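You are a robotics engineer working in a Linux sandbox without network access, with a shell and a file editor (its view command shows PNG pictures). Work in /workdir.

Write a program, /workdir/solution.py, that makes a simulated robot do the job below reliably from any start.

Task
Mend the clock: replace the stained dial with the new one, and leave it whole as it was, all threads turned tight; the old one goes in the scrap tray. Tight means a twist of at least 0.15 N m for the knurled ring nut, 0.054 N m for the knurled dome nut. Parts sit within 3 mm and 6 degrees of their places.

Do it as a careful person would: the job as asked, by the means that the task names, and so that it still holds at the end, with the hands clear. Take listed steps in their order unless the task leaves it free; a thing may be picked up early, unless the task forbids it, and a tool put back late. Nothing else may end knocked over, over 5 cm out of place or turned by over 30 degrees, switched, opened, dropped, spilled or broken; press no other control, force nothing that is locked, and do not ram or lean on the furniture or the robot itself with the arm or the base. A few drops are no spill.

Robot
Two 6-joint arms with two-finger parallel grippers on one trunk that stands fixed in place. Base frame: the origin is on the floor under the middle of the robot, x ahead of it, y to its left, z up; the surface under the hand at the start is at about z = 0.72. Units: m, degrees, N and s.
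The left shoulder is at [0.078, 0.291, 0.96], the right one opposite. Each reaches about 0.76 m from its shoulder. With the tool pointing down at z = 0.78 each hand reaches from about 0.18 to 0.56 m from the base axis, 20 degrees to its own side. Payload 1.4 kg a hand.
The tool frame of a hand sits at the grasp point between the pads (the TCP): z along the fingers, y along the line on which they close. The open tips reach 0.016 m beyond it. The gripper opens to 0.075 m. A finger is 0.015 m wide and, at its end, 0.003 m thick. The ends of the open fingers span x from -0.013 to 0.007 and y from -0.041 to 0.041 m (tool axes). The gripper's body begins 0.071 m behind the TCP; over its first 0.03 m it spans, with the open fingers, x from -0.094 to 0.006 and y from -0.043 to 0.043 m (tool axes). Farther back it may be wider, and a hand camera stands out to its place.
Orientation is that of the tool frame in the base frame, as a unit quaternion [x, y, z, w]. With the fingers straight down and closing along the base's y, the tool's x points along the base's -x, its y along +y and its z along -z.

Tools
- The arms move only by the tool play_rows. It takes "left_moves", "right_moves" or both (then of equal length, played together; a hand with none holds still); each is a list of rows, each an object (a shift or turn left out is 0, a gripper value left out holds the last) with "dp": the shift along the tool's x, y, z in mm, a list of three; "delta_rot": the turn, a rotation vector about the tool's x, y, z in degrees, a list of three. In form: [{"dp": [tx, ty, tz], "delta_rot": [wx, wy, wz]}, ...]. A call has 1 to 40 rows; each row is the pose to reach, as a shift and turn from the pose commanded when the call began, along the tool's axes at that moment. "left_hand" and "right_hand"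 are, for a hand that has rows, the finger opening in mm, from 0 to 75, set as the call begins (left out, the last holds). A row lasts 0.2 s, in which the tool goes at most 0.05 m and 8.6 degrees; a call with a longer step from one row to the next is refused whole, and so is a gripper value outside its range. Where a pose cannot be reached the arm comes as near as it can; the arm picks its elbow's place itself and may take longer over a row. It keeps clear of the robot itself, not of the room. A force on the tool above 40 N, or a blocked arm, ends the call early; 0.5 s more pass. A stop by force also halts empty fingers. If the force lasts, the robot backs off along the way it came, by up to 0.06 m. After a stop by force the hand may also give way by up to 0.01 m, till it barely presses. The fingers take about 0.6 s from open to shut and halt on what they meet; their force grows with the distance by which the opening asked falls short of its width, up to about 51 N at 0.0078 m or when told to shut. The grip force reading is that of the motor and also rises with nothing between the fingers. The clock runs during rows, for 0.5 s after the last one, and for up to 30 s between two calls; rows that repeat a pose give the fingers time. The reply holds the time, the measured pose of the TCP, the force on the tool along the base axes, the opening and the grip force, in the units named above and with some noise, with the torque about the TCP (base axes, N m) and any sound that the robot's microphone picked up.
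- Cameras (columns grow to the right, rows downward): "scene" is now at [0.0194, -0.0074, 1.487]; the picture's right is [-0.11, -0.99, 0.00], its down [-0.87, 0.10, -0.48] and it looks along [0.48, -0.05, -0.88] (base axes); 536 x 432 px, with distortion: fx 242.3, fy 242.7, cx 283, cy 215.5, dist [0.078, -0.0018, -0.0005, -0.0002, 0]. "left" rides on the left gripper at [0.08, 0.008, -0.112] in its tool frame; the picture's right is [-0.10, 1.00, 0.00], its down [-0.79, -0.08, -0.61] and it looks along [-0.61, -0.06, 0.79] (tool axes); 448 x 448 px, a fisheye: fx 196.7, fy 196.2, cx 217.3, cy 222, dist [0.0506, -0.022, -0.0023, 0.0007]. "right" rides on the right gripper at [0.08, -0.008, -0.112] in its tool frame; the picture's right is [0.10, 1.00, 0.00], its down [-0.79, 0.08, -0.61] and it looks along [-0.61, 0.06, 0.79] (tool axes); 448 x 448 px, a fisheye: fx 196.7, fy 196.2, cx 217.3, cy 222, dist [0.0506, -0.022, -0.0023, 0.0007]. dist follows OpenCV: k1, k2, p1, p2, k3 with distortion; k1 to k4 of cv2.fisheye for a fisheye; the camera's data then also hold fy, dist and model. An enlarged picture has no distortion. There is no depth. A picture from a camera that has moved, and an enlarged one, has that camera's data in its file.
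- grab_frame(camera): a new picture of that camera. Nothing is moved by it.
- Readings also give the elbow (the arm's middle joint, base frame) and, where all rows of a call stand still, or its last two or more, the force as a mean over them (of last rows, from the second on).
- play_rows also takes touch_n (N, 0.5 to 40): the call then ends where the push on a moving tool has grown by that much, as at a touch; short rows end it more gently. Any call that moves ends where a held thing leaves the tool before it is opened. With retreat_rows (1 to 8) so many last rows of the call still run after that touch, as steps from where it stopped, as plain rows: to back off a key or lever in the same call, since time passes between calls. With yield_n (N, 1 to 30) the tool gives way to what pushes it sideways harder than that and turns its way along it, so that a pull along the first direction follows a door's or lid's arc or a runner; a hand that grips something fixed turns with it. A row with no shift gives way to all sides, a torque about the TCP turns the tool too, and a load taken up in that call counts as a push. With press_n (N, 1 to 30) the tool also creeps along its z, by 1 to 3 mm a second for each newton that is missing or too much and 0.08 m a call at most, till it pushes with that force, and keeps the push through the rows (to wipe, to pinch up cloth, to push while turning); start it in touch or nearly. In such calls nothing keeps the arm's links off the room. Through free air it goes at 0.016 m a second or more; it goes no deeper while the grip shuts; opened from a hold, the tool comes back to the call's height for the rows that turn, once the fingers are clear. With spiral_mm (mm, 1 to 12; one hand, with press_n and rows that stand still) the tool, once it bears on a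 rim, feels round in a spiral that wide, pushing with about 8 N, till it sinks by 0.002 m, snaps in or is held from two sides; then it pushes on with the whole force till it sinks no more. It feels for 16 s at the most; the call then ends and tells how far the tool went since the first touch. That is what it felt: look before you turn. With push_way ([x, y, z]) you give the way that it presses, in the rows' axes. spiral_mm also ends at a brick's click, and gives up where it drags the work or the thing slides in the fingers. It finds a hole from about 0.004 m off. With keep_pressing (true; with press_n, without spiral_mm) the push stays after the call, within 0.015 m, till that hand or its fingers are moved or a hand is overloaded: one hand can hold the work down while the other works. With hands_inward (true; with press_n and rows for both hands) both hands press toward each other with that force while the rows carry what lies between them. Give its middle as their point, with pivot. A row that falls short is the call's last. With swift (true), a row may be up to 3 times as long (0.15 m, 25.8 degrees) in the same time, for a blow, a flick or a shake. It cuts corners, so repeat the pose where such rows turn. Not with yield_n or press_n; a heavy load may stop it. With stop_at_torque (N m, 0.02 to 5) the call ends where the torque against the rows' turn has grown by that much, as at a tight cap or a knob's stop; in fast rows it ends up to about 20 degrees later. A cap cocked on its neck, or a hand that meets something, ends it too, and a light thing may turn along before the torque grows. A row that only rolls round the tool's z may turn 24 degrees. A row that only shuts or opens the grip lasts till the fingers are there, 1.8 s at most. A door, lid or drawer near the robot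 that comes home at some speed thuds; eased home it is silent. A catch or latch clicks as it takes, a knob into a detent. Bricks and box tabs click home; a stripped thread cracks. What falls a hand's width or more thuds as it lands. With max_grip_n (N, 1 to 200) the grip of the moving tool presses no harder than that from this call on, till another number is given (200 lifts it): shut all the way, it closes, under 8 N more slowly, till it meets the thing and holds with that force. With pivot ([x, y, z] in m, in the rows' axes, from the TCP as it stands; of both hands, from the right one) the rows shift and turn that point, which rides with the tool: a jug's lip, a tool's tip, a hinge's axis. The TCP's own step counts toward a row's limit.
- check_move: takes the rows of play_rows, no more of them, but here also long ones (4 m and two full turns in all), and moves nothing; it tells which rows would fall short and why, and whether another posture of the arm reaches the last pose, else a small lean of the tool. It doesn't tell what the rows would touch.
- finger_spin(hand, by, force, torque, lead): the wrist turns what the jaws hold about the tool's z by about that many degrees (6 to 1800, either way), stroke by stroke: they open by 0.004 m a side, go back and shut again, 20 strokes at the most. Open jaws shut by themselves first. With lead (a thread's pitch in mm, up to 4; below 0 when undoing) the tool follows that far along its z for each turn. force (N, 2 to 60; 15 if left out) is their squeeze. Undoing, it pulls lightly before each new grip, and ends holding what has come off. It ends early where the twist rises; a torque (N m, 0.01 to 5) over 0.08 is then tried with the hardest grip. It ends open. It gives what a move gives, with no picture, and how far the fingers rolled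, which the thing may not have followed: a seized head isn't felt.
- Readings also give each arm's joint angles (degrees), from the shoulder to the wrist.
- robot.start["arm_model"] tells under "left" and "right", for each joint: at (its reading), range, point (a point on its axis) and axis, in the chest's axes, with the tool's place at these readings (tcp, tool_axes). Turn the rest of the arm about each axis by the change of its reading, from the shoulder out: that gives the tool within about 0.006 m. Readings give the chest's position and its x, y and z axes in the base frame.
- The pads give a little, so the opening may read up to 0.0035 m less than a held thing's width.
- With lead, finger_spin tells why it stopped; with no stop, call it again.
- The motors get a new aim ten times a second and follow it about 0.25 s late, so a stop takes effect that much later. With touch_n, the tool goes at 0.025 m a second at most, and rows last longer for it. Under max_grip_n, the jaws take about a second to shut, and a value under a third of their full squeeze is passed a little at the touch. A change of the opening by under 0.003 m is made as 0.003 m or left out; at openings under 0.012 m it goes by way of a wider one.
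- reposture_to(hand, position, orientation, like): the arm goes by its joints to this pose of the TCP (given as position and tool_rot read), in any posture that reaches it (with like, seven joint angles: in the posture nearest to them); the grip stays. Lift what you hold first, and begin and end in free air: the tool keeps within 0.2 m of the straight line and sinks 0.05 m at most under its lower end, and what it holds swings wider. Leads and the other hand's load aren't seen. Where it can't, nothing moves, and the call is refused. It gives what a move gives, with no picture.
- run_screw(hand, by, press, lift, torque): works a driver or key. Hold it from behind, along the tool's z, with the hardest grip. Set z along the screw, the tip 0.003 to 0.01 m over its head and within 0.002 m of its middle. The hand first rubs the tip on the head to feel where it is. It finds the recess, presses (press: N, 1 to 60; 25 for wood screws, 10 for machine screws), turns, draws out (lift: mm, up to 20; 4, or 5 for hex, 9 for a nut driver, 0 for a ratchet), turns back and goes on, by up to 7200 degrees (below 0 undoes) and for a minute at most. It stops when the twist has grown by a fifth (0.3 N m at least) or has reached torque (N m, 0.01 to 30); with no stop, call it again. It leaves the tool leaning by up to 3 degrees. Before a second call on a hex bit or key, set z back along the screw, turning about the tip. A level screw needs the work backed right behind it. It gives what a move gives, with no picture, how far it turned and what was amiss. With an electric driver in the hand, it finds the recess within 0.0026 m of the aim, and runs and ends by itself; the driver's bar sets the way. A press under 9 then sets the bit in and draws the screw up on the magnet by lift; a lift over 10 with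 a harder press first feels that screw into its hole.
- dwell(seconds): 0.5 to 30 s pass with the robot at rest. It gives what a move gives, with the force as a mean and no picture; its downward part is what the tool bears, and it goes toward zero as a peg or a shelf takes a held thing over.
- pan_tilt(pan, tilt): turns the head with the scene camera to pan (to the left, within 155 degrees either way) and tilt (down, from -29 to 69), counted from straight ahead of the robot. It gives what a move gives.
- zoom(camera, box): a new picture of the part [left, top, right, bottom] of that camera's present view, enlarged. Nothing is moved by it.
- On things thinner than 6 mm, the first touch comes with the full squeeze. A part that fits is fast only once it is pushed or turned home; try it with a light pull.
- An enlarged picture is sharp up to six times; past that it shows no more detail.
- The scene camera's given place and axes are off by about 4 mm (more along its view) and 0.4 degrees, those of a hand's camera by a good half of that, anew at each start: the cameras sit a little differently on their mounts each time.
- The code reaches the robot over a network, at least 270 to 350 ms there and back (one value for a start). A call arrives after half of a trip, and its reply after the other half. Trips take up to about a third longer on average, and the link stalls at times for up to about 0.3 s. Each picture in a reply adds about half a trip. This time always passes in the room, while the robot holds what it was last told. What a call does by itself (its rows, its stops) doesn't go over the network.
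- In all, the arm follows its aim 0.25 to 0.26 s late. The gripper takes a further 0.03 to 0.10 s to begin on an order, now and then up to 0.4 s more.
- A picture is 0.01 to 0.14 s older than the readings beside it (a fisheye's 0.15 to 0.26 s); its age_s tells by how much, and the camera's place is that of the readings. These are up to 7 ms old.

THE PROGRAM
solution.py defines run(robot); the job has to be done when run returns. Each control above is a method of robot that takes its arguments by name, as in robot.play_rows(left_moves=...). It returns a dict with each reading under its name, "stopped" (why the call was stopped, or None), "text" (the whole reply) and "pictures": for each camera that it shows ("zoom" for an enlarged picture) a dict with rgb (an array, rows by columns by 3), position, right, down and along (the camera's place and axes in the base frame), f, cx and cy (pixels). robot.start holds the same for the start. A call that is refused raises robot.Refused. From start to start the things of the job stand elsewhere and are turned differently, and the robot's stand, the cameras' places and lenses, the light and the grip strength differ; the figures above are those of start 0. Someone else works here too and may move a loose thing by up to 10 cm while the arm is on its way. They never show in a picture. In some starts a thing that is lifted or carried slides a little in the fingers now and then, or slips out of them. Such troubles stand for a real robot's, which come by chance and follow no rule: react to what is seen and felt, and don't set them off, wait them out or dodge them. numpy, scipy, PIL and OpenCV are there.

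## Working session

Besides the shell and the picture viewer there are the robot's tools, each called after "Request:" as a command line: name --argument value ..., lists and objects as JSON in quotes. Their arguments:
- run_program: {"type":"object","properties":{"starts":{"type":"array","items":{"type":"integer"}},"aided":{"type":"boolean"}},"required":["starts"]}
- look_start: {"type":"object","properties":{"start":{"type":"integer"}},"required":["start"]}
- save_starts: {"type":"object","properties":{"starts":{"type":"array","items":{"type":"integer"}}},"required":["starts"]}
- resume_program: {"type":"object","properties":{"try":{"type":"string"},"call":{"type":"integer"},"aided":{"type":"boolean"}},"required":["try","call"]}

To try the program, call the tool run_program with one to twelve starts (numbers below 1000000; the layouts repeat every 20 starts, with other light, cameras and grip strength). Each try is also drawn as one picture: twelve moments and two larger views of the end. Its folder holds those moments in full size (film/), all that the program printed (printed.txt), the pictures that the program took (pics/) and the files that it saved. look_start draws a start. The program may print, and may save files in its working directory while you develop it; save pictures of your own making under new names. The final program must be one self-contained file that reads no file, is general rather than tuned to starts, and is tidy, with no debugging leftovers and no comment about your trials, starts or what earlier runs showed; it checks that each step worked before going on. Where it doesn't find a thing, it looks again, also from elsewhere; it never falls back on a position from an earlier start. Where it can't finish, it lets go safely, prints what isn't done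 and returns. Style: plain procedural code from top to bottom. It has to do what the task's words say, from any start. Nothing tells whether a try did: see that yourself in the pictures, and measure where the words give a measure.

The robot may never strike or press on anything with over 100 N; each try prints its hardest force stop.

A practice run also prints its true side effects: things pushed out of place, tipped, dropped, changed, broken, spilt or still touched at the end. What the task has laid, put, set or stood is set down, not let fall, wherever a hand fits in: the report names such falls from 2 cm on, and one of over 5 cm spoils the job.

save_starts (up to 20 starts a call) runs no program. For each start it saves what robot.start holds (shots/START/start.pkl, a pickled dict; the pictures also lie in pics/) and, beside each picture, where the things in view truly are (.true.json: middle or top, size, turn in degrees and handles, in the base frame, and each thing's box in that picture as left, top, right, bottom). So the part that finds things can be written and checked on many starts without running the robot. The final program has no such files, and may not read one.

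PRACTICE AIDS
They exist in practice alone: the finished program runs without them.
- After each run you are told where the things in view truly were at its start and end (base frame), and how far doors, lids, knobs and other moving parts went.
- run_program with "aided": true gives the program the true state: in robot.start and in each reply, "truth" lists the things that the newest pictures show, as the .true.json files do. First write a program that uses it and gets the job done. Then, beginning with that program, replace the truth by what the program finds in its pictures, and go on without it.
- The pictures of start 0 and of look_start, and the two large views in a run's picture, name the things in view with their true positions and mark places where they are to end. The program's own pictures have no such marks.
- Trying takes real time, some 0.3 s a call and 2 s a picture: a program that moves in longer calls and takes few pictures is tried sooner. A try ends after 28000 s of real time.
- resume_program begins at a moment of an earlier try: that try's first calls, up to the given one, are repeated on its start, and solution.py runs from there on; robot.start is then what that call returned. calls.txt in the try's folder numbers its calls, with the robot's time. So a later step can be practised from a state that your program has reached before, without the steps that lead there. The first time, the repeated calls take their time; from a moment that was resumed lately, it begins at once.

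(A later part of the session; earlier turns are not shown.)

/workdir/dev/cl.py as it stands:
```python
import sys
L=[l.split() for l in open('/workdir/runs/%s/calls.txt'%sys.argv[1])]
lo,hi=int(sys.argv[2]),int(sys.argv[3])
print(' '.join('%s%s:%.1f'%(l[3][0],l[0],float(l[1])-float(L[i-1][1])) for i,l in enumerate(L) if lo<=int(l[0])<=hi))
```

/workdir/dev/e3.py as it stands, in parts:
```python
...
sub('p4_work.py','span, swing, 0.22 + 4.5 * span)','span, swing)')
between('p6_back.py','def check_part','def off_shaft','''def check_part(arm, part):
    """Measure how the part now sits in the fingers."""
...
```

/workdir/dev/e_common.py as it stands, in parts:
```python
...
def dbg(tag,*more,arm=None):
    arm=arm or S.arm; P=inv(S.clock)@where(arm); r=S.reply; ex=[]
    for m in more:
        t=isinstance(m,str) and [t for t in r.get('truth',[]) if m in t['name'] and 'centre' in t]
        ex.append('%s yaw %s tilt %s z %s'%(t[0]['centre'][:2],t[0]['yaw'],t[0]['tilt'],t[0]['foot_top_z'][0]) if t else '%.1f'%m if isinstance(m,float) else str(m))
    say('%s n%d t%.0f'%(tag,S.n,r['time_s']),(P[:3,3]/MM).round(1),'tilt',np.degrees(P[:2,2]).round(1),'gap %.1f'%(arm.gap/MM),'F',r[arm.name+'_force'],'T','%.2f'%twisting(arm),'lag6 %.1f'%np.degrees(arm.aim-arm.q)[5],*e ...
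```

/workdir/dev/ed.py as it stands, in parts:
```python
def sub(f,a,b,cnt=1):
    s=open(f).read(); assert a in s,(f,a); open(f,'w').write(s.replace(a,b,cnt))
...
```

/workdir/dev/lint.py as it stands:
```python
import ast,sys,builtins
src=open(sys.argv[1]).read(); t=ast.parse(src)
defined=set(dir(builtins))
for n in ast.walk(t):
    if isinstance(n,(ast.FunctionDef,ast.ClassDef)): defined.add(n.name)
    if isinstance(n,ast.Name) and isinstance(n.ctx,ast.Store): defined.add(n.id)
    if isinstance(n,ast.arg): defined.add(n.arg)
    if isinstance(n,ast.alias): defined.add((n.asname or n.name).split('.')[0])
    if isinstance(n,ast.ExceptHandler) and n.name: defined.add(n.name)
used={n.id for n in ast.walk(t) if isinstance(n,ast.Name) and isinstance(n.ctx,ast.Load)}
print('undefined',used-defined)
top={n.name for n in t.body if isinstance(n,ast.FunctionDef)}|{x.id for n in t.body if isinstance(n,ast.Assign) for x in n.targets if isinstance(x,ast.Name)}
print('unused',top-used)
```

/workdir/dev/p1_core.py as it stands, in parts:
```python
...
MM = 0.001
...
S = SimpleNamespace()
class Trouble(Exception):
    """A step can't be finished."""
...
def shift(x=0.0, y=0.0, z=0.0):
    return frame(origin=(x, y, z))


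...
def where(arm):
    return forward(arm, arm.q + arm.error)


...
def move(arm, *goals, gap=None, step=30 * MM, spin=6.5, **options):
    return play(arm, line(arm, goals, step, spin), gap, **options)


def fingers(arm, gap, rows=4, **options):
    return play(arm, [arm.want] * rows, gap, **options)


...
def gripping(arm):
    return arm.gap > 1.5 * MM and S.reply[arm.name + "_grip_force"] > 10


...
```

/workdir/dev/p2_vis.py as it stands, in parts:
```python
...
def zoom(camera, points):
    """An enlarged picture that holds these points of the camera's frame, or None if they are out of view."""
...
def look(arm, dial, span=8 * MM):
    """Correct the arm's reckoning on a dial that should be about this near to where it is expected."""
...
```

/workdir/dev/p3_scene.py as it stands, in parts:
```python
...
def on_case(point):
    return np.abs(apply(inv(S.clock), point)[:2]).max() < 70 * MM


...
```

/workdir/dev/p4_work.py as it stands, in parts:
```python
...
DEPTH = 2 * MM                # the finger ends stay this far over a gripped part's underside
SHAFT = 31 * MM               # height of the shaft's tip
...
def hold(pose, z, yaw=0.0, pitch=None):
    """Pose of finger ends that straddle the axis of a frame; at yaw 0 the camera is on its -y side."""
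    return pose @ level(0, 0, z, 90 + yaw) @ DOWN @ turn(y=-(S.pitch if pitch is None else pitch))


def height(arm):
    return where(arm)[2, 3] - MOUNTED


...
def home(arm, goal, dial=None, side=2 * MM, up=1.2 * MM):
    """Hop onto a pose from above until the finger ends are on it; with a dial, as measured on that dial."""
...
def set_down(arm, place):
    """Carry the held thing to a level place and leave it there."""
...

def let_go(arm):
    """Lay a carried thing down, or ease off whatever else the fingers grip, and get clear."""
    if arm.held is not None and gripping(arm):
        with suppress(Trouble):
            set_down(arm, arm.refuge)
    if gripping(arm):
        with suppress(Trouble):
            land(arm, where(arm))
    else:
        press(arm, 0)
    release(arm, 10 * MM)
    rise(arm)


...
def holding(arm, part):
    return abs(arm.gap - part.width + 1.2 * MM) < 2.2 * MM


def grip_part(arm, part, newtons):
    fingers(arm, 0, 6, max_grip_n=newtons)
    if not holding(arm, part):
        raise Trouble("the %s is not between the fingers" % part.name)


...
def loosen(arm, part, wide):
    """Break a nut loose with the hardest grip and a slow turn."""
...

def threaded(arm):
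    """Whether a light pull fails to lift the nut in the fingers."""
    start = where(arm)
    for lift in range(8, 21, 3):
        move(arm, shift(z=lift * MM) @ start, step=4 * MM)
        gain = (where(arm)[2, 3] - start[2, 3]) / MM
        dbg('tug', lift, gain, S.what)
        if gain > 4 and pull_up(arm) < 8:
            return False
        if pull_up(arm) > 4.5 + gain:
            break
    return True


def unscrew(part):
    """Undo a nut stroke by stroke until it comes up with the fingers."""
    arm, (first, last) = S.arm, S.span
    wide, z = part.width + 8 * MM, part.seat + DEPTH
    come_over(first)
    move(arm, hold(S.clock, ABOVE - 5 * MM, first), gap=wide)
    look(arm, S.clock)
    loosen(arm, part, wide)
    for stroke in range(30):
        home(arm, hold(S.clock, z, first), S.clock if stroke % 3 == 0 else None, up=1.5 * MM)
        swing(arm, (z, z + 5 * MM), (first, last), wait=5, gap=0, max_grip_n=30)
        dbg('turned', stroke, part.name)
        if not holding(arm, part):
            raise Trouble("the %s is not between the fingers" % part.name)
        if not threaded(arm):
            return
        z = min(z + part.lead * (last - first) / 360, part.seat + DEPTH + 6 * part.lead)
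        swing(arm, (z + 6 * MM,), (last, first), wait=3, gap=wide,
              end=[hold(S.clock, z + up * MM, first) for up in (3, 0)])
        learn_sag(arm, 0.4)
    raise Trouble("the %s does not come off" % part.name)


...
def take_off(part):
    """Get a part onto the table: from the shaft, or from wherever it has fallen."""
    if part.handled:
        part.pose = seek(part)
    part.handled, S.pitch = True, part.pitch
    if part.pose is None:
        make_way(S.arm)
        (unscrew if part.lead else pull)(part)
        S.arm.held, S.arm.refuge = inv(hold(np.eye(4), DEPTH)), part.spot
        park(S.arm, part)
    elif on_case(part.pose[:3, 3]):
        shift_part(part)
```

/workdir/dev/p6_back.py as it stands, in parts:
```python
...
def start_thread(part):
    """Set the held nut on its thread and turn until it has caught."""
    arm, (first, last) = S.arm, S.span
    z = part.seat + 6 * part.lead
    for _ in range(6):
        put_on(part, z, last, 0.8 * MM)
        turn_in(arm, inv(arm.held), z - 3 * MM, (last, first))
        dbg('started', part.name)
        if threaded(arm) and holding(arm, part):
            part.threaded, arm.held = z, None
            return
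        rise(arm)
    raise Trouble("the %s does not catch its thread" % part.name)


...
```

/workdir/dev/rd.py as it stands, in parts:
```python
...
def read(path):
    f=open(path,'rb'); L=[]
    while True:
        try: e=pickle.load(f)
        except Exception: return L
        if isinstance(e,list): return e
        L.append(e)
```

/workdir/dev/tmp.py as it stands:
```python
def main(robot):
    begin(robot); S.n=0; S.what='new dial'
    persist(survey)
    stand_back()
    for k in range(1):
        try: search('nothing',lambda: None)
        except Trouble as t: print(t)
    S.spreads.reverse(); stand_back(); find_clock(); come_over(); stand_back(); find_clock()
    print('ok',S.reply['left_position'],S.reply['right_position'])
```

View /workdir/pics/a.png

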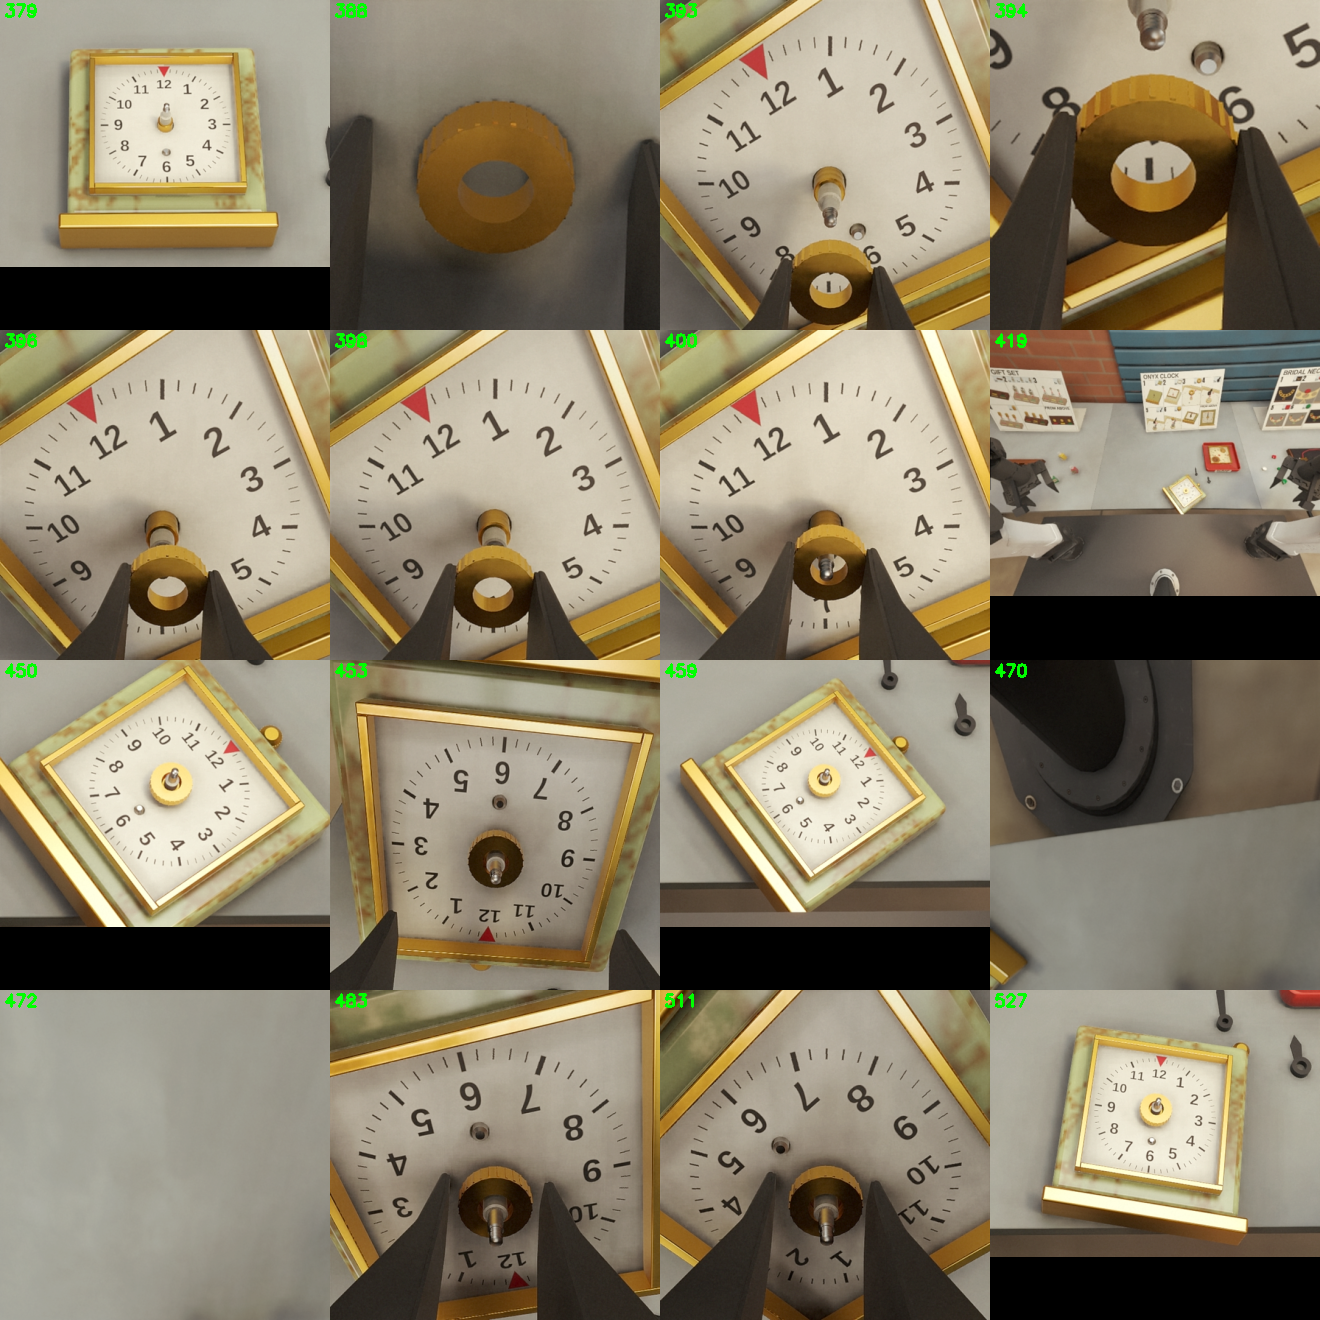

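```bash
cd /workdir; python3 dev/cl.py 057_start412 346 372; cd dev; grep -A26 "^def play" p1_core.py; grep -A22 "^def lower" p*.py | cut -d- -f2-; grep -A6 "^def gripping\|^def pull_up\|^def fingers" p*.py | cut -d- -f2-; grep -A22 "^def rest" p1_core.py
```

```text
p346:2.7 z347:0.3 z348:0.8 p349:2.4 z350:0.4 p351:2.2 z352:0.3 p353:2.4 z354:0.4 p355:2.0 p356:1.4 p357:1.7 p358:1.2 p359:3.3 p360:1.8 p361:2.2 p362:2.1 p363:1.9 p364:1.4 p365:2.0 p366:1.7 p367:1.7 p368:1.2 p369:2.1 p370:1.7 p371:3.8 g372:0.3
def play(arm, path, gap=None, **options):
    """Go through a list of joint angles, with commands that lead the joints by their friction; gap is in m."""
    if min(slack(arm, q) for q in path) < 1.5:
        raise Trouble("a pose is beyond the %s arm's reach" % arm.name)
    if gap is not None:
        options[arm.name + "_hand"] = float(np.clip(gap / MM, 0, 75))
    moving = any(q is not arm.want for q in path)
    for first in range(0, len(path), 40):
        origin = inv(forward(arm, arm.aim) @ inv(TIP))
        rows = options[arm.name + "_moves"] = []
        for q in path[first:first + 40]:
            arm.lean = np.clip(arm.lean + (q - arm.want) / np.radians(0.15), -1, 1)
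            arm.want = q
            step = origin @ forward(arm, q + arm.lean * FRICTION) @ inv(TIP)
            rows.append({"dp": (step[:3, 3] / MM).tolist(), "delta_rot": np.degrees(rotvec(step)).tolist()})
        try:
            reply = call("play_rows", **options)
        except S.robot.Refused as refusal:
            arm.want, arm.lean = arm.aim.copy(), np.zeros(6)
            raise Trouble("a move is refused: %s" % refusal) from None
        arm.aim = arm.want + arm.lean * FRICTION
        if reply["stopped"] or "out of reach" in reply["text"]:
            arm.aim, arm.want, arm.lean = arm.q.copy(), arm.q.copy(), np.zeros(6)
            if reply["stopped"] and "torque grew" not in reply["stopped"]:
                raise Trouble(reply["stopped"])
            if moving and not reply["stopped"]:
                raise Trouble("a pose is beyond the %s arm's reach" % arm.name)
p5_dial.py:def lower(arm, place, within, newtons, wiggle=0.0, doubt=2.5 * MM):
    """Sink the held thing until it is this near to a place; where it catches, rub it to and fro with this push."""
    def offset():
        return apply(inv(place) @ where(arm), arm.held[:3, 3])

    def pose(depth, aside=(0, 0), yaw=0.0):
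        return place @ level(*aside, max(lowest, 0) - depth - deeper, yaw) @ inv(arm.held)

    lowest, rubs, deeper = offset()[2], 0, 0.0
    while rubs < (3 if offset()[2] < within else 10 if offset()[2] < within + 2 * MM else 24):
        before = offset()
        if not rubs:
            move(arm, pose(7 * MM), step=2.5 * MM)
            way, reach = np.degrees(np.arctan2(-offset()[1], -offset()[0])), 4 * MM
        else:
            aside, yaw = apply(turn(z=way), (reach, 0, 0))[:2], wiggle * (-1) ** rubs
            move(arm, pose(4 * MM), pose(4 * MM, aside, yaw), pose(6 * MM, aside, yaw), step=2 * MM)
            way, reach = way + 206, np.clip(reach + (7 * MM - norm((offset() - before)[:2])) / 3, 3 * MM, 12 * MM)
        dbg('lower', rubs, '%.0f %.0f' % (reach / MM, deeper / MM), str(offset().round(4) / MM), S.what, arm=arm)
        lacking = newtons + pull_up(arm)
        if offset()[2] < lowest - 2.5 * MM:
            lowest, rubs = offset()[2], 0
        else:
p1_core.py:def fingers(arm, gap, rows=4, **options):
    return play(arm, [arm.want] * rows, gap, **options)


def press(arm, newtons):
    """Push straight down from where the hand stands, by leading each joint as far as it gives."""
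    give = -newtons * forward(arm, arm.q + arm.error, True)[1][2] / STIFFNESS
-
p1_core.py:def gripping(arm):
    return arm.gap > 1.5 * MM and S.reply[arm.name + "_grip_force"] > 10


p1_core.py:def pull_up(arm):
    """The force with which the hand pulls upward; below 0 it presses down."""
    return -S.reply[arm.name + "_force"][2]


def twisting(arm):
    """The torque about the tool's own axis, without its sign."""
def rest(arm):
    """Swing the hand out beside the robot, where it hides little."""
    x, y, _ = arm.points[0]
    goal = level(x, y, 0.89, np.sign(y) * S.spreads[0]) @ shift(0.205) @ DOWN
    if norm(miss(goal, where(arm))[:3]) > 0.04:
        travel(arm, goal, gap=75 * MM)


def make_way(arm):
    for other in S.arms.values():
        if other is not arm:
            rest(other)


def stand_back():
    """Clear the head's view of the table."""
    make_way(None)
    S.overview = None


def gripping(arm):
    return arm.gap > 1.5 * MM and S.reply[arm.name + "_grip_force"] > 10
```

```bash
cd /workdir; cat > solution.py <<'E'
def show(robot, tag):
    r = robot.zoom(camera="right", box=[180, 185, 255, 260])
    for t in r["truth"]:
        if any(k in t["name"] for k in ("ring", "case", "new")):
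            print("  ", tag, {k: v for k, v in t.items() if k not in ("box", "size", "handles")})
    r = robot.dwell(seconds=0.5)
    print(tag, r["right_position"], r["right_force"], r["right_torque"], r["right_finger_gap"], r["right_grip_force"])

def run(robot):
    print([l for l in robot.start["text"].split("\n") if not l.startswith(("left", "chest"))])
    show(robot, "at stop")
    for k in range(5):
        r = robot.play_rows(right_moves=[{"dp": [0, 0, -4]}])
        print(r["stopped"], r["right_position"], r["right_force"], r["right_finger_gap"])
    show(robot, "pulled")
E
```

```text
(no output)
```

Request:
resume_program --try "057_start412" --call 358 --aided true

```text
start 412: the program ran to its end; ended at 792 s after 9 calls; force stops 0; side effects: clock case was pushed out of place; clock case is still touched; clock ring is still touched; picture: runs/058_start412/film.png
truly, at the start (base frame, m): new dial middle [0.578, 0.222, 0.727], turned 133.0 degrees; knurled ring nut middle [0.42, -0.04, 0.757], turned -90.0 degrees; hour hand middle [0.432, -0.04, 0.765], turned -90.0 degrees; minute hand middle [0.439, -0.04, 0.774], turned -90.0 degrees; knurled dome nut middle [0.42, -0.04, 0.784], turned -90.0 degrees; stained dial middle [0.42, -0.04, 0.757], turned -90.0 degrees; scrap tray top [0.49, -0.3, 0.724], turned -90.0 degrees; onyx clock case middle [0.414, -0.04, 0.752], turned -90.0 degrees; scrap tray middle [0.49, -0.3, 0.734], turned -90.0 degrees; round gem middle [0.42, -0.51, 0.726], turned -90.0 degrees; rose attar vial middle [0.41, 0.445, 0.75], turned -78.0 degrees; leaflet middle [0.779, -0.099, 0.853], turned -87.0 degrees
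truly, at the end (base frame, m): new dial middle [0.407, -0.047, 0.775], turned -91.0 degrees; knurled ring nut middle [0.406, -0.047, 0.781], turned 9.0 degrees; hour hand middle [0.361, -0.224, 0.724], turned -89.0 degrees; minute hand middle [0.41, -0.165, 0.724], turned -90.0 degrees; knurled dome nut middle [0.33, -0.167, 0.726], turned -131.0 degrees; stained dial middle [0.503, -0.299, 0.731], turned -180.0 degrees; scrap tray top [0.49, -0.3, 0.724], turned -90.0 degrees; onyx clock case middle [0.401, -0.047, 0.77], turned -91.0 degrees; khus attar vial middle [0.36, 0.525, 0.75], turned -55.0 degrees; rose attar vial middle [0.41, 0.445, 0.75], turned -78.0 degrees; scrap tray middle [0.49, -0.3, 0.734], turned -90.0 degrees; jasmine attar vial middle [0.49, 0.525, 0.75], turned -110.0 degrees; leaflet middle [0.779, -0.099, 0.853], turned -87.0 degrees; attar gift stand middle [0.44, 0.705, 0.732], turned -90.0 degrees
['time_s: 783.0', 'right_position: [0.4053, -0.0421, 0.7884]', 'right_tool_rot: [0.959, -0.281, -0.041, 0.019]', 'right_force: [0.8, 0.9, -16.5]', 'right_torque: [0.09, -0.15, 0.03]', 'right_finger_gap: 0.0075', 'right_grip_force: 42.7', 'right_joint angles: [41.3, 46.1, 0.0, 84.2, 54.1, 87.2, -106.2]', 'right_elbow: [0.218, -0.161, 1.1429]', "right joints allow a turn about the tool's z of: [230.0, -10.0]", 'head pan, tilt: [-0.1, 60.1]']
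   at stop {'name': 'new dial', 'centre': [0.404, -0.049, 0.76], 'yaw': -91.0, 'tilt': 2, 'foot_top_z': [0.751, 0.768]}
   at stop {'name': 'knurled ring nut', 'centre': [0.404, -0.048, 0.765], 'yaw': 8.0, 'tilt': 2, 'foot_top_z': [0.761, 0.769]}
   at stop {'name': 'onyx clock case', 'centre': [0.398, -0.049, 0.754], 'yaw': -91.0, 'tilt': 2, 'foot_top_z': [0.72, 0.789]}
at stop [0.4053, -0.0421, 0.7882] [-0.7, -0.7, -15.6] [0.07, -0.16, 0.03] 0.0075 43.1
None [0.4064, -0.0416, 0.7906] [-0.2, -0.5, -16.4] 0.0075
None [0.4061, -0.0416, 0.793] [-0.3, 0.7, -16.7] 0.0075
None [0.4063, -0.0415, 0.7968] [-0.2, -1.4, -16.8] 0.0075
None [0.4067, -0.0407, 0.8015] [0.2, -1.0, -16.9] 0.0075
None [0.4074, -0.0404, 0.8043] [0.0, -1.1, -17.6] 0.0075
   pulled {'name': 'new dial', 'centre': [0.407, -0.047, 0.775], 'yaw': -91.0, 'tilt': 4, 'foot_top_z': [0.763, 0.787]}
   pulled {'name': 'knurled ring nut', 'centre': [0.406, -0.047, 0.781], 'yaw': 9.0, 'tilt': 4, 'foot_top_z': [0.776, 0.785]}
   pulled {'name': 'onyx clock case', 'centre': [0.401, -0.047, 0.77], 'yaw': -91.0, 'tilt': 4, 'foot_top_z': [0.731, 0.809]}
pulled [0.4074, -0.0404, 0.8043] [-0.3, -0.3, -15.8] [0.01, -0.21, 0.05] 0.0075 42.1
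```

```bash
cd /workdir; cat dev/x_drop.py | head -60; cat dev/full.py; ls runs/049_start212/; grep -n "^DEPTH\|^SHAFT\|^ABOVE\|^CARRY" dev/p*.py; grep -A16 "^def make_parts" dev/p2_vis.py; cat > solution.py <<'E'
def show(robot, tag, pic=False):
    r = robot.zoom(camera="right", box=[170, 175, 265, 270])
    T = {t["name"]: t for t in r["truth"] if "centre" in t}
    n, d = T.get("knurled ring nut"), T.get("new dial")
    r = robot.dwell(seconds=0.5)
    print(tag, "nut", n and (n["centre"], n["yaw"], n["tilt"]), "dial", d and (d["centre"], d["yaw"], d["tilt"]),
          "z", r["right_position"][2], "F", r["right_force"], "T", r["right_torque"][2], "gap", r["right_finger_gap"])

def go(robot, dz=0, turn=0, n=3, **k):
    r = robot.play_rows(right_moves=[{"dp": [0, 0, dz * i / n], "delta_rot": [0, 0, turn * i / n]} for i in range(1, n + 1)], **k)
    extra = [l for l in r["text"].split("\n") if l.startswith("heard")]
    if extra or r["stopped"]: print(extra, r["stopped"])
    return r

def run(robot):
    print([l for l in robot.start["text"].split("\n") if not l.startswith(("left", "chest"))])
    show(robot, "at stop")
    go(robot, right_hand=34)
    go(robot, turn=100, n=14)
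    for k in range(10):
        r = go(robot, 3, n=1)
        if r["right_force"][2] > 6: break
    go(robot, -5)
    show(robot, "down")
    go(robot, n=6, right_hand=0, max_grip_n=200)
    show(robot, "gripped")
    for k in range(2):
        go(robot, turn=-20, n=7)
        show(robot, "undone")
    for k in range(5):
        go(robot, -4, n=1)
    show(robot, "pulled")
E
```

```text
# practice only: open the fingers somewhere along a carry
_play=play
INJ=SimpleNamespace(done=set(),left=None,rng=None,first=0)
def play(arm,path,gap=None,**o):
    if INJ.rng is None:
        INJ.rng=np.random.default_rng(int(abs(S.robot.start['left_position'][0]+7*S.robot.start['right_position'][1])*1e6+S.robot.start['pictures']['scene']['rgb'].sum())+SEED)
        INJ.first=INJ.rng.choice(FIRST); print('inject from step',INJ.first)
    names=[f.name for f in traceback.extract_stack()]
    if arm.held is not None and S.number>=INJ.first and S.number not in INJ.done and names[-2]=='travel' and 'let_go' not in names and S.number in ONLY:
        INJ.done.add(S.number)
        k=INJ.rng.integers(2,len(path))
        _play(arm,path[:k],gap,**o); _play(arm,[arm.want]*3,arm.gap+12*MM); _play(arm,[arm.want]*5,0)
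        t=[t for t in S.reply.get('truth',[]) if (S.what if S.number!=5 else 'stained dial') in t['name'] and 'centre' in t]
        at=(apply(inv(S.clock)@where(arm),arm.held[:3,3])/MM).round(0)
        print('DROP',S.number,S.n,at,[((apply(inv(S.clock),t['centre'])/MM).round(0),t['tilt']) for t in t])
        raise Trouble('dropped')
    return _play(arm,path,gap,**o)
def extra(number):
    pass
def main(robot):
    if 'CK' in globals():
        restore(robot,CK); first=S.number
    else:
        begin(robot); S.n=0; first=0; LOG.append(('start',{},robot.start,snapshot(),[]))
    for number,(what,*step) in list(enumerate(list_steps()))[first:]:
        S.number=number; S.what=step[1].name if len(step)>1 else 'new dial'
        checkpoint(str(number)); say('##',what)
        try: persist(*step)
        except Trouble as t:
            print('STOP',what,t); return
        if number==0: print(S.arm.name,S.pitch,S.span)
        extra(number)
    print('ALL DONE')
calls.txt
ck_0.pkl
ck_1.pkl
ck_10.pkl
ck_11.pkl
ck_12.pkl
ck_2.pkl
ck_3.pkl
ck_4.pkl
ck_5.pkl
ck_6.pkl
ck_7.pkl
ck_8.pkl
ck_9.pkl
dbg.txt
film
film.png
log.pkl
pics
printed.txt
solution.py
dev/p4_work.py:6:DEPTH = 2 * MM                # the finger ends stay this far over a gripped part's underside
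dev/p4_work.py:7:SHAFT = 31 * MM               # height of the shaft's tip
dev/p4_work.py:8:ABOVE = 50 * MM               # a height at which the finger ends clear everything on the clock
dev/p4_work.py:9:CARRY = MOUNTED + SHAFT + 14 * MM       # base z at which a thing is carried clear of the shaft
def make_parts():
    """The loose parts in the order in which they come off."""
    return [make_part("dome nut", 25, [(6.9, 0), (6.9, 7.5), (4.1, 12)], 0, lead=0.7, tight=0.054),
            make_part("minute hand", 17, [(6.3, 0), (6.3, 8)], 2.7, [(2.2, 0), (3.4, 32), (0, 45)]),
            make_part("hour hand", 8, [(7.7, 0), (7.7, 8)], 3.9, [(2.8, 0), (4.6, 22), (0, 31)]),
            make_part("ring nut", 0, [(12, 0), (12, 7)], 5.6, lead=1.0, tight=0.15)]


def goldness(rgb):
    return (np.minimum(rgb[..., 0], rgb[..., 1]) - rgb[..., 2]) / (rgb.mean(axis=-1) + 20)


def tone(part, rgb):
    """A picture in which the part differs from what lies around it."""
    rgb = rgb.astype(np.float32) + 12
    return np.log(rgb.max(axis=-1) if part.blade else rgb[..., 0] / rgb[..., 2])
```

Request:
resume_program --try "057_start412" --call 356 --aided true

```text
start 412: the program ran to its end; ended at 821 s after 33 calls; force stops 0; side effects: clock ring is still touched; picture: runs/059_start412/film.png
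truly, at the start (base frame, m): new dial middle [0.578, 0.222, 0.727], turned 133.0 degrees; knurled ring nut middle [0.42, -0.04, 0.757], turned -90.0 degrees; hour hand middle [0.432, -0.04, 0.765], turned -90.0 degrees; minute hand middle [0.439, -0.04, 0.774], turned -90.0 degrees; knurled dome nut middle [0.42, -0.04, 0.784], turned -90.0 degrees; stained dial middle [0.42, -0.04, 0.757], turned -90.0 degrees; scrap tray top [0.49, -0.3, 0.724], turned -90.0 degrees; onyx clock case middle [0.414, -0.04, 0.752], turned -90.0 degrees; scrap tray middle [0.49, -0.3, 0.734], turned -90.0 degrees; round gem middle [0.42, -0.51, 0.726], turned -90.0 degrees; rose attar vial middle [0.41, 0.445, 0.75], turned -78.0 degrees; leaflet middle [0.779, -0.099, 0.853], turned -87.0 degrees
truly, at the end (base frame, m): new dial middle [0.42, -0.041, 0.757], turned -91.0 degrees; knurled ring nut middle [0.42, -0.041, 0.763], turned -3.0 degrees; minute hand middle [0.41, -0.165, 0.724], turned -90.0 degrees; knurled dome nut middle [0.33, -0.167, 0.726], turned -131.0 degrees; stained dial middle [0.503, -0.299, 0.731], turned -180.0 degrees; scrap tray top [0.49, -0.3, 0.724], turned -90.0 degrees; onyx clock case middle [0.414, -0.041, 0.752], turned -90.0 degrees; khus attar vial middle [0.36, 0.525, 0.75], turned -55.0 degrees; rose attar vial middle [0.41, 0.445, 0.75], turned -78.0 degrees; scrap tray middle [0.49, -0.3, 0.734], turned -90.0 degrees; jasmine attar vial middle [0.49, 0.525, 0.75], turned -110.0 degrees; leaflet middle [0.779, -0.099, 0.853], turned -87.0 degrees; attar gift stand middle [0.44, 0.705, 0.732], turned -90.0 degrees
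['time_s: 780.1', 'right_position: [0.4201, -0.0343, 0.7826]', 'right_tool_rot: [0.96, -0.281, -0.011, -0.006]', 'right_force: [-0.4, 0.8, 0.7]', 'right_torque: [0.02, -0.04, 0.04]', 'right_finger_gap: 0.0075', 'right_grip_force: 42.7', 'right_joint angles: [41.3, 46.4, 0.0, 85.3, 48.4, 88.6, -106.0]', 'right_elbow: [0.219, -0.161, 1.1419]', "right joints allow a turn about the tool's z of: [230.0, -10.0]", 'head pan, tilt: [-0.1, 60.1]', 'stopped in row 1 (right hand): the held thing left the tool; the commanded pose is now the measured one']
at stop nut ([0.42, -0.04, 0.763], 9.0, 0) dial ([0.42, -0.041, 0.757], -90.0, 0) z 0.7826 F [-0.5, 0.1, 1.7] T 0.02 gap 0.0075
down nut ([0.42, -0.04, 0.763], 7.0, 0) dial ([0.42, -0.041, 0.757], -90.0, 0) z 0.7699 F [-0.1, 0.2, 3.8] T 0.0 gap 0.0336
gripped nut ([0.419, -0.04, 0.763], 6.0, 0) dial ([0.42, -0.04, 0.757], -90.0, 0) z 0.7701 F [1.1, 0.1, 2.6] T 0.04 gap 0.0223
undone nut ([0.419, -0.04, 0.763], 11.0, 0) dial ([0.42, -0.04, 0.757], -90.0, 0) z 0.77 F [1.7, 2.8, 5.5] T -0.37 gap 0.022
[] stopped in row 7 (right hand): the held thing left the tool; the commanded pose is now the measured one
undone nut ([0.42, -0.041, 0.763], -3.0, 0) dial ([0.42, -0.041, 0.757], -91.0, 0) z 0.7705 F [-0.4, 0.2, 0.8] T -0.03 gap 0.0
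pulled nut ([0.42, -0.041, 0.763], -3.0, 0) dial ([0.42, -0.041, 0.757], -91.0, 0) z 0.7783 F [0.9, 1.2, -1.2] T 0.0 gap 0.0
```

```bash
cd /workdir; python3 - <<'E'
s=open('solution.py').read()
i=s.index('    go(robot, n=6, right_hand=0')
s=s[:i].replace('''    print([l for l in robot.start["text"].split("\\n") if not l.startswith(("left", "chest"))])\n''','')+'''    go(robot, n=6, right_hand=0, max_grip_n=30)
    def tug(tag):
        n=0
        for k in range(6):
            r=go(robot, -3, n=1); n+=1
            if r["right_force"][2]<-6: break
        show(robot, tag)
        return n
    n=tug("pulled")
    go(robot, turn=-12, n=3)
    show(robot, "undone pulling")
    go(robot, 3*n)
    go(robot, turn=60, n=8)
    show(robot, "turned in")
    go(robot, turn=-78, n=10)
    show(robot, "undone without pull")
    tug("pulled")
'''
open('solution.py','w').write(s)
E
```

```text
(no output)
```

Request:
resume_program --try "057_start412" --call 356 --aided true

```text
start 412: the program ran to its end; ended at 834 s after 44 calls; force stops 0; side effects: clock ring is still touched; picture: runs/060_start412/film.png
truly, at the start (base frame, m): new dial middle [0.578, 0.222, 0.727], turned 133.0 degrees; knurled ring nut middle [0.42, -0.04, 0.757], turned -90.0 degrees; hour hand middle [0.432, -0.04, 0.765], turned -90.0 degrees; minute hand middle [0.439, -0.04, 0.774], turned -90.0 degrees; knurled dome nut middle [0.42, -0.04, 0.784], turned -90.0 degrees; stained dial middle [0.42, -0.04, 0.757], turned -90.0 degrees; scrap tray top [0.49, -0.3, 0.724], turned -90.0 degrees; onyx clock case middle [0.414, -0.04, 0.752], turned -90.0 degrees; scrap tray middle [0.49, -0.3, 0.734], turned -90.0 degrees; round gem middle [0.42, -0.51, 0.726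], turned -90.0 degrees; rose attar vial middle [0.41, 0.445, 0.75], turned -78.0 degrees; leaflet middle [0.779, -0.099, 0.853], turned -87.0 degrees
truly, at the end (base frame, m): new dial middle [0.419, -0.04, 0.757], turned -90.0 degrees; knurled ring nut middle [0.42, -0.041, 0.763], turned 30.0 degrees; hour hand middle [0.361, -0.224, 0.724], turned -89.0 degrees; minute hand middle [0.41, -0.165, 0.724], turned -90.0 degrees; knurled dome nut middle [0.33, -0.167, 0.726], turned -131.0 degrees; stained dial middle [0.503, -0.299, 0.731], turned -180.0 degrees; onyx clock case middle [0.414, -0.04, 0.752], turned -90.0 degrees; khus attar vial middle [0.36, 0.525, 0.75], turned -55.0 degrees; rose attar vial middle [0.41, 0.445, 0.75], turned -78.0 degrees; scrap tray middle [0.49, -0.3, 0.734], turned -90.0 degrees; jasmine attar vial middle [0.49, 0.525, 0.75], turned -110.0 degrees; leaflet middle [0.779, -0.099, 0.853], turned -87.0 degrees; attar gift stand middle [0.44, 0.705, 0.732], turned -90.0 degrees
at stop nut ([0.42, -0.04, 0.763], 9.0, 0) dial ([0.42, -0.041, 0.757], -90.0, 0) z 0.7826 F [-0.5, 0.1, 1.7] T 0.02 gap 0.0075
down nut ([0.42, -0.04, 0.763], 7.0, 0) dial ([0.42, -0.041, 0.757], -90.0, 0) z 0.7698 F [1.3, 1.0, 4.8] T 0.0 gap 0.0336
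pulled nut ([0.42, -0.04, 0.763], 5.0, 0) dial ([0.42, -0.041, 0.757], -90.0, 0) z 0.7709 F [1.3, 0.3, 1.1] T 0.03 gap 0.0226
undone pulling nut ([0.42, -0.04, 0.763], 11.0, 0) dial ([0.42, -0.041, 0.757], -90.0, 0) z 0.7708 F [1.6, 1.6, -0.2] T -0.15 gap 0.0223
turned in nut ([0.42, -0.04, 0.762], -45.0, 0) dial ([0.42, -0.04, 0.757], -90.0, 0) z 0.7703 F [3.9, 0.8, 5.9] T 0.16 gap 0.0223
undone without pull nut ([0.42, -0.04, 0.763], 30.0, 0) dial ([0.419, -0.04, 0.757], -90.0, 0) z 0.7698 F [1.6, 1.9, 4.5] T -0.03 gap 0.0223
pulled nut ([0.42, -0.041, 0.763], 30.0, 0) dial ([0.419, -0.04, 0.757], -90.0, 0) z 0.7706 F [1.6, 2.9, -0.6] T -0.04 gap 0.0223
```

```bash
cd /workdir; python3 - <<'E'
s=open('solution.py').read()
i=s.index('    for k in range(10):')
s=s[:i]+'''    go(robot, 8)
    show(robot, "down")
    go(robot, n=6, right_hand=0, max_grip_n=30)
    def tug(tag):
        for k in range(9):
            r=go(robot, -3, n=1)
            if r["right_force"][2]<-6: break
        show(robot, tag)
    tug("pulled")
    go(robot, turn=-12, n=3)
    show(robot, "undone pulling")
    go(robot, turn=-12, n=3)
    show(robot, "undone pulling")
'''
open('solution.py','w').write(s)
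E
```

```text
(no output)
```

Request:
resume_program --try "057_start412" --call 356 --aided true

```text
start 412: the program ran to its end; ended at 811 s after 25 calls; force stops 0; side effects: clock ring is still touched; picture: runs/061_start412/film.png
truly, at the start (base frame, m): new dial middle [0.578, 0.222, 0.727], turned 133.0 degrees; knurled ring nut middle [0.42, -0.04, 0.757], turned -90.0 degrees; hour hand middle [0.432, -0.04, 0.765], turned -90.0 degrees; minute hand middle [0.439, -0.04, 0.774], turned -90.0 degrees; knurled dome nut middle [0.42, -0.04, 0.784], turned -90.0 degrees; stained dial middle [0.42, -0.04, 0.757], turned -90.0 degrees; scrap tray top [0.49, -0.3, 0.724], turned -90.0 degrees; onyx clock case middle [0.414, -0.04, 0.752], turned -90.0 degrees; scrap tray middle [0.49, -0.3, 0.734], turned -90.0 degrees; round gem middle [0.42, -0.51, 0.726], turned -90.0 degrees; rose attar vial middle [0.41, 0.445, 0.75], turned -78.0 degrees; leaflet middle [0.779, -0.099, 0.853], turned -87.0 degrees
truly, at the end (base frame, m): new dial middle [0.42, -0.04, 0.757], turned -90.0 degrees; knurled ring nut middle [0.419, -0.043, 0.779], turned 29.0 degrees; hour hand middle [0.361, -0.224, 0.724], turned -89.0 degrees; minute hand middle [0.41, -0.165, 0.724], turned -90.0 degrees; knurled dome nut middle [0.33, -0.167, 0.726], turned -131.0 degrees; stained dial middle [0.503, -0.299, 0.731], turned -180.0 degrees; onyx clock case middle [0.413, -0.04, 0.752], turned -90.0 degrees; khus attar vial middle [0.36, 0.525, 0.75], turned -55.0 degrees; rose attar vial middle [0.41, 0.445, 0.75], turned -78.0 degrees; scrap tray middle [0.49, -0.3, 0.734], turned -90.0 degrees; jasmine attar vial middle [0.49, 0.525,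 0.75], turned -110.0 degrees; leaflet middle [0.779, -0.099, 0.853], turned -87.0 degrees; attar gift stand middle [0.44, 0.705, 0.732], turned -90.0 degrees
at stop nut ([0.42, -0.04, 0.763], 9.0, 0) dial ([0.42, -0.041, 0.757], -90.0, 0) z 0.7826 F [-0.5, 0.1, 1.7] T 0.02 gap 0.0075
down nut ([0.42, -0.04, 0.763], 7.0, 0) dial ([0.42, -0.041, 0.757], -90.0, 0) z 0.7805 F [-1.6, -0.9, 0.2] T 0.03 gap 0.0336
pulled nut ([0.417, -0.042, 0.774], 7.0, 1) dial ([0.42, -0.04, 0.757], -90.0, 0) z 0.7907 F [0.8, 0.1, -1.5] T 0.05 gap 0.0226
undone pulling nut ([0.419, -0.043, 0.779], 17.0, 1) dial ([0.42, -0.04, 0.757], -90.0, 0) z 0.7947 F [3.9, 2.8, -0.5] T -0.05 gap 0.0226
undone pulling nut ([0.419, -0.043, 0.779], 29.0, 1) dial ([0.42, -0.04, 0.757], -90.0, 0) z 0.7948 F [3.4, 2.6, -0.2] T -0.02 gap 0.0226
```

```bash
cd /workdir/dev; python3 - <<'E'
from ed import *
import re
# move the light-pull test ahead of let_go and give it a general name
s=open('p4_work.py').read()
old=s[s.index('def threaded(arm):'):s.index('def unscrew(part):')]
s=s.replace(old,'''def lifts_off(arm, part, wide):
    """Try a nut with a light pull: one that has dropped on the start of its thread binds if it is turned back."""
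    home(arm, hold(S.clock, part.seat + DEPTH, S.span[0]), S.clock, side=1.2 * MM, up=1 * MM)
    grip_part(arm, part, 30)
    if not resists(arm):
        return True
    fingers(arm, wide)
    return False


''')
new=old.replace('def threaded','def resists').replace('lift the nut in the fingers','lift what the fingers grip')
s=s.replace('def let_go(arm):',new+'def let_go(arm):').replace('threaded(arm)','resists(arm)')
open('p4_work.py','w').write(s)
sub('p4_work.py','''        with suppress(Trouble):
            set_down(arm, arm.refuge)
''','''        with suppress(Trouble):
            if height(arm) > SHAFT + 3 * MM or not resists(arm):        # the fingers may have shut on the shaft
                set_down(arm, arm.refuge)
''')
sub('p4_work.py','''def grip_part(arm, part, newtons):
    fingers(arm, 0, 6, max_grip_n=newtons)
    if not holding(arm, part):
        raise Trouble("the %s is not between the fingers" % part.name)
''','''def check_grip(arm, part):
    if not holding(arm, part):
        raise Trouble("the %s is not between the fingers" % part.name)


def grip_part(arm, part, newtons):
    fingers(arm, 0, 6, max_grip_n=newtons)
    check_grip(arm, part)
''')
sub('p4_work.py','''        dbg('turned', stroke, part.name)
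        if not holding(arm, part):
            raise Trouble("the %s is not between the fingers" % part.name)
''','''        dbg('turned', stroke, part.name)
        check_grip(arm, part)
''')
sub('p4_work.py','def unscrew(part):','def unscrew(part):')
sub('p4_work.py','''    look(arm, S.clock)
    loosen(arm, part, wide)
''','''    look(arm, S.clock)
    if part.handled > 1 and lifts_off(arm, part, wide):
        return
    loosen(arm, part, wide)
''')
sub('p4_work.py','part.handled, S.pitch = True, part.pitch','part.handled, S.pitch = part.handled + 1, part.pitch')
sub('p6_back.py','''        if threaded(arm) and holding(arm, part):
''','''        caught = resists(arm)
        check_grip(arm, part)
        if caught:
''')
sub('p1_core.py','''    moving = any(q is not arm.want for q in path)
''','''    moving, width = any(q is not arm.want for q in path), arm.gap
''')
E
grep -n "handled" p*.py; grep -n -A6 'if moving and not' p1_core.py; sed -n '84,150p' p5_dial.py; cat mk.sh; cat full.py
```

```text
p2_vis.py:258:                           spot=None, pose=None, missed=[], handled=False, threaded=None)
p4_work.py:250:    if part.handled > 1 and lifts_off(arm, part, wide):
p4_work.py:358:    if part.handled:
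p4_work.py:360:    part.handled, S.pitch = part.handled + 1, part.pitch
209:            if moving and not reply["stopped"]:
210-                raise Trouble("a pose is beyond the %s arm's reach" % arm.name)
211-            break
212-    return reply
213-
214-
215-def line(arm, goals, step=30 * MM, spin=6.5):
    S.tried.append(dial @ grip)
    make_way(arm)
    travel(arm, lifted(dial) @ grip, gap=22 * MM)
    look(arm, dial, 30 * MM)
    move(arm, dial @ shift(z=18 * MM) @ grip, step=15 * MM)
    look(arm, dial)
    home(arm, shift(z=(2 if tilt_of(dial) else 6) * MM) @ dial @ grip, dial, side=2.5 * MM, up=2 * MM)
    if not tilt_of(dial):
        land(arm, shift(z=3 * MM) @ dial @ grip)
    fingers(arm, 0, 6, max_grip_n=45)
    dbg('dial gripped', 'stained dial', 'new dial', arm=arm)
    if not gripping(arm):
        raise Trouble("the dial's rim is not between the fingers")
    arm.held, arm.refuge, S.faced = inv(grip), refuge, False
    move(arm, shift(z=14 * MM) @ dial @ grip, step=3 * MM)
    move(arm, lifted(dial) @ grip, level(*lifted(dial)[:3, 3], heading(dial)) @ grip, step=8 * MM)
    dbg('dial up', 'stained dial', 'new dial', 'case', arm=arm)
    check_dial(arm)


def scrap_dial():
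    """Lift the stained dial off and lay it in the tray."""
    for _ in range(4):
        stand_back()
        S.tray = search("scrap tray", find_tray)
        if S.faced:
            find_clock()
        old = S.clock if S.faced else search("stained dial", lambda: find_dial("stained"))
        if np.abs(apply(inv(S.tray), old[:3, 3])[:2]).max() < 32 * MM and not tilt_of(old):
            return learn_veins()
        arm, grip, goal, _ = plan_carry(old, [S.tray @ level(0, 0, PLATE, yaw) for yaw in (0, 90, 180, 270)])
        goal = goal @ shift(*(-0.1 * grip[:2, 3]))
        take_dial(arm, old, grip, goal)
        set_down(arm, goal)
        dbg('dial laid', 'stained dial', arm=arm)
        rise(arm)
    raise Trouble("the stained dial does not get into the tray")


def lower(arm, place, within, newtons, wiggle=0.0, doubt=2.5 * MM):
    """Sink the held thing until it is this near to a place; where it catches, rub it to and fro with this push."""
    def offset():
        return apply(inv(place) @ where(arm), arm.held[:3, 3])

    def pose(depth, aside=(0, 0), yaw=0.0):
        return place @ level(*aside, max(lowest, 0) - depth - deeper, yaw) @ inv(arm.held)

    lowest, rubs, deeper = offset()[2], 0, 0.0
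    while rubs < (3 if offset()[2] < within else 10 if offset()[2] < within + 2 * MM else 24):
        before = offset()
        if not rubs:
            move(arm, pose(7 * MM), step=2.5 * MM)
            way, reach = np.degrees(np.arctan2(-offset()[1], -offset()[0])), 4 * MM
        else:
            aside, yaw = apply(turn(z=way), (reach, 0, 0))[:2], wiggle * (-1) ** rubs
            move(arm, pose(4 * MM), pose(4 * MM, aside, yaw), pose(6 * MM, aside, yaw), step=2 * MM)
            way, reach = way + 206, np.clip(reach + (7 * MM - norm((offset() - before)[:2])) / 3, 3 * MM, 12 * MM)
        dbg('lower', rubs, '%.0f %.0f' % (reach / MM, deeper / MM), str(offset().round(4) / MM), S.what, arm=arm)
        lacking = newtons + pull_up(arm)
        if offset()[2] < lowest - 2.5 * MM:
            lowest, rubs = offset()[2], 0
        else:
            rubs += rubs > 0 or lacking < 2.5 or deeper > 5 * MM
            deeper = np.clip(deeper + 0.7 * lacking * MM, 0, 9 * MM)
    move(arm, pose(5 * MM), step=2 * MM)
    dbg('lowered', str(offset().round(4) / MM), S.what, arm=arm)
    if offset()[2] > within + doubt or norm(offset()[:2]) > 6 * MM:
#!/bin/sh
cd /workdir/dev; cat p[0-9]_*.py dev_hooks.py e_common.py $1 > ../solution.py; python3 -m py_compile ../solution.py; date
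def extra(number):
    pass
def main(robot):
    if 'CK' in globals():
        restore(robot,CK); first=S.number
    else:
        begin(robot); S.n=0; first=0; LOG.append(('start',{},robot.start,snapshot(),[]))
    for number,(what,*step) in list(enumerate(list_steps()))[first:]:
        S.number=number; S.what=step[1].name if len(step)>1 else 'new dial'
        checkpoint(str(number)); say('##',what)
        try: persist(*step)
        except Trouble as t:
            print('STOP',what,t); return
        if number==0: print(S.arm.name,S.pitch,S.span)
        extra(number)
    print('ALL DONE')
```

```bash
cd /workdir/dev; python3 - <<'E'
from ed import *
sub('p2_vis.py','handled=False','handled=0')
sub('p1_core.py','''            break
    return reply
''','''            break
    if gap is None and arm.held is not None and arm.gap < width - 3 * MM:
        raise Trouble("the held thing has left the fingers")
    return reply
''')
E
cat > x_shaft.py <<'E'
# practice only: let a gripped thing go somewhere at the shaft, and shut the fingers again
_play=play
INJ=SimpleNamespace(done=set(),rng=None)
def play(arm,path,gap=None,**o):
    if INJ.rng is None:
        INJ.rng=np.random.default_rng(int(S.robot.start['pictures']['scene']['rgb'].sum())+SEED)
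        INJ.only=set(INJ.rng.choice([1,2,3,4,5,6,8,9,10,11],COUNT,replace=False))
    names=[f.name for f in traceback.extract_stack()]
    r=_play(arm,path,gap,**o)
    if S.number in INJ.only-INJ.done and arm.held is not None and gripping(arm) and 'let_go' not in names and on_case(where(arm)[:3,3]) and height(arm)<SHAFT+2*MM and INJ.rng.random()<(1 if S.number<6 else 0.35):
        slip(arm,names)
    return r
_rise=rise
def rise(arm):
    names=[f.name for f in traceback.extract_stack()]
    if INJ.rng is not None and S.number in INJ.only-INJ.done and S.number<5 and arm.held is not None and 'let_go' not in names and on_case(where(arm)[:3,3]):
        INJ.done.add(S.number)
        up=INJ.rng.uniform(0,max(0.001,SHAFT-height(arm)))
        move(arm,shift(z=up)@where(arm),step=6*MM)
        slip(arm,names)
    _rise(arm)
def slip(arm,names):
    INJ.done.add(S.number)
    _play(arm,[arm.want]*3,arm.gap+10*MM); _play(arm,[arm.want]*5,0)
    print('SLIP step',S.number,'call',S.n,[n for n in names if n not in('play','move')][-1],'h %.0f gap %.1f'%(height(arm)/MM,arm.gap/MM))
    raise Trouble('slip')
E
(echo "SEED=1; COUNT=6"; cat x_shaft.py full.py) > tmp.py; ./mk.sh tmp.py; python3 lint.py ../solution.py; df -h /workdir | tail -1
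```

```text
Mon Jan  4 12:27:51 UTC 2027
undefined {'CK'}
unused {'run', 'snap', 'st', 'truth'}
/dev/vda        252G   16G   66G  20% /
```

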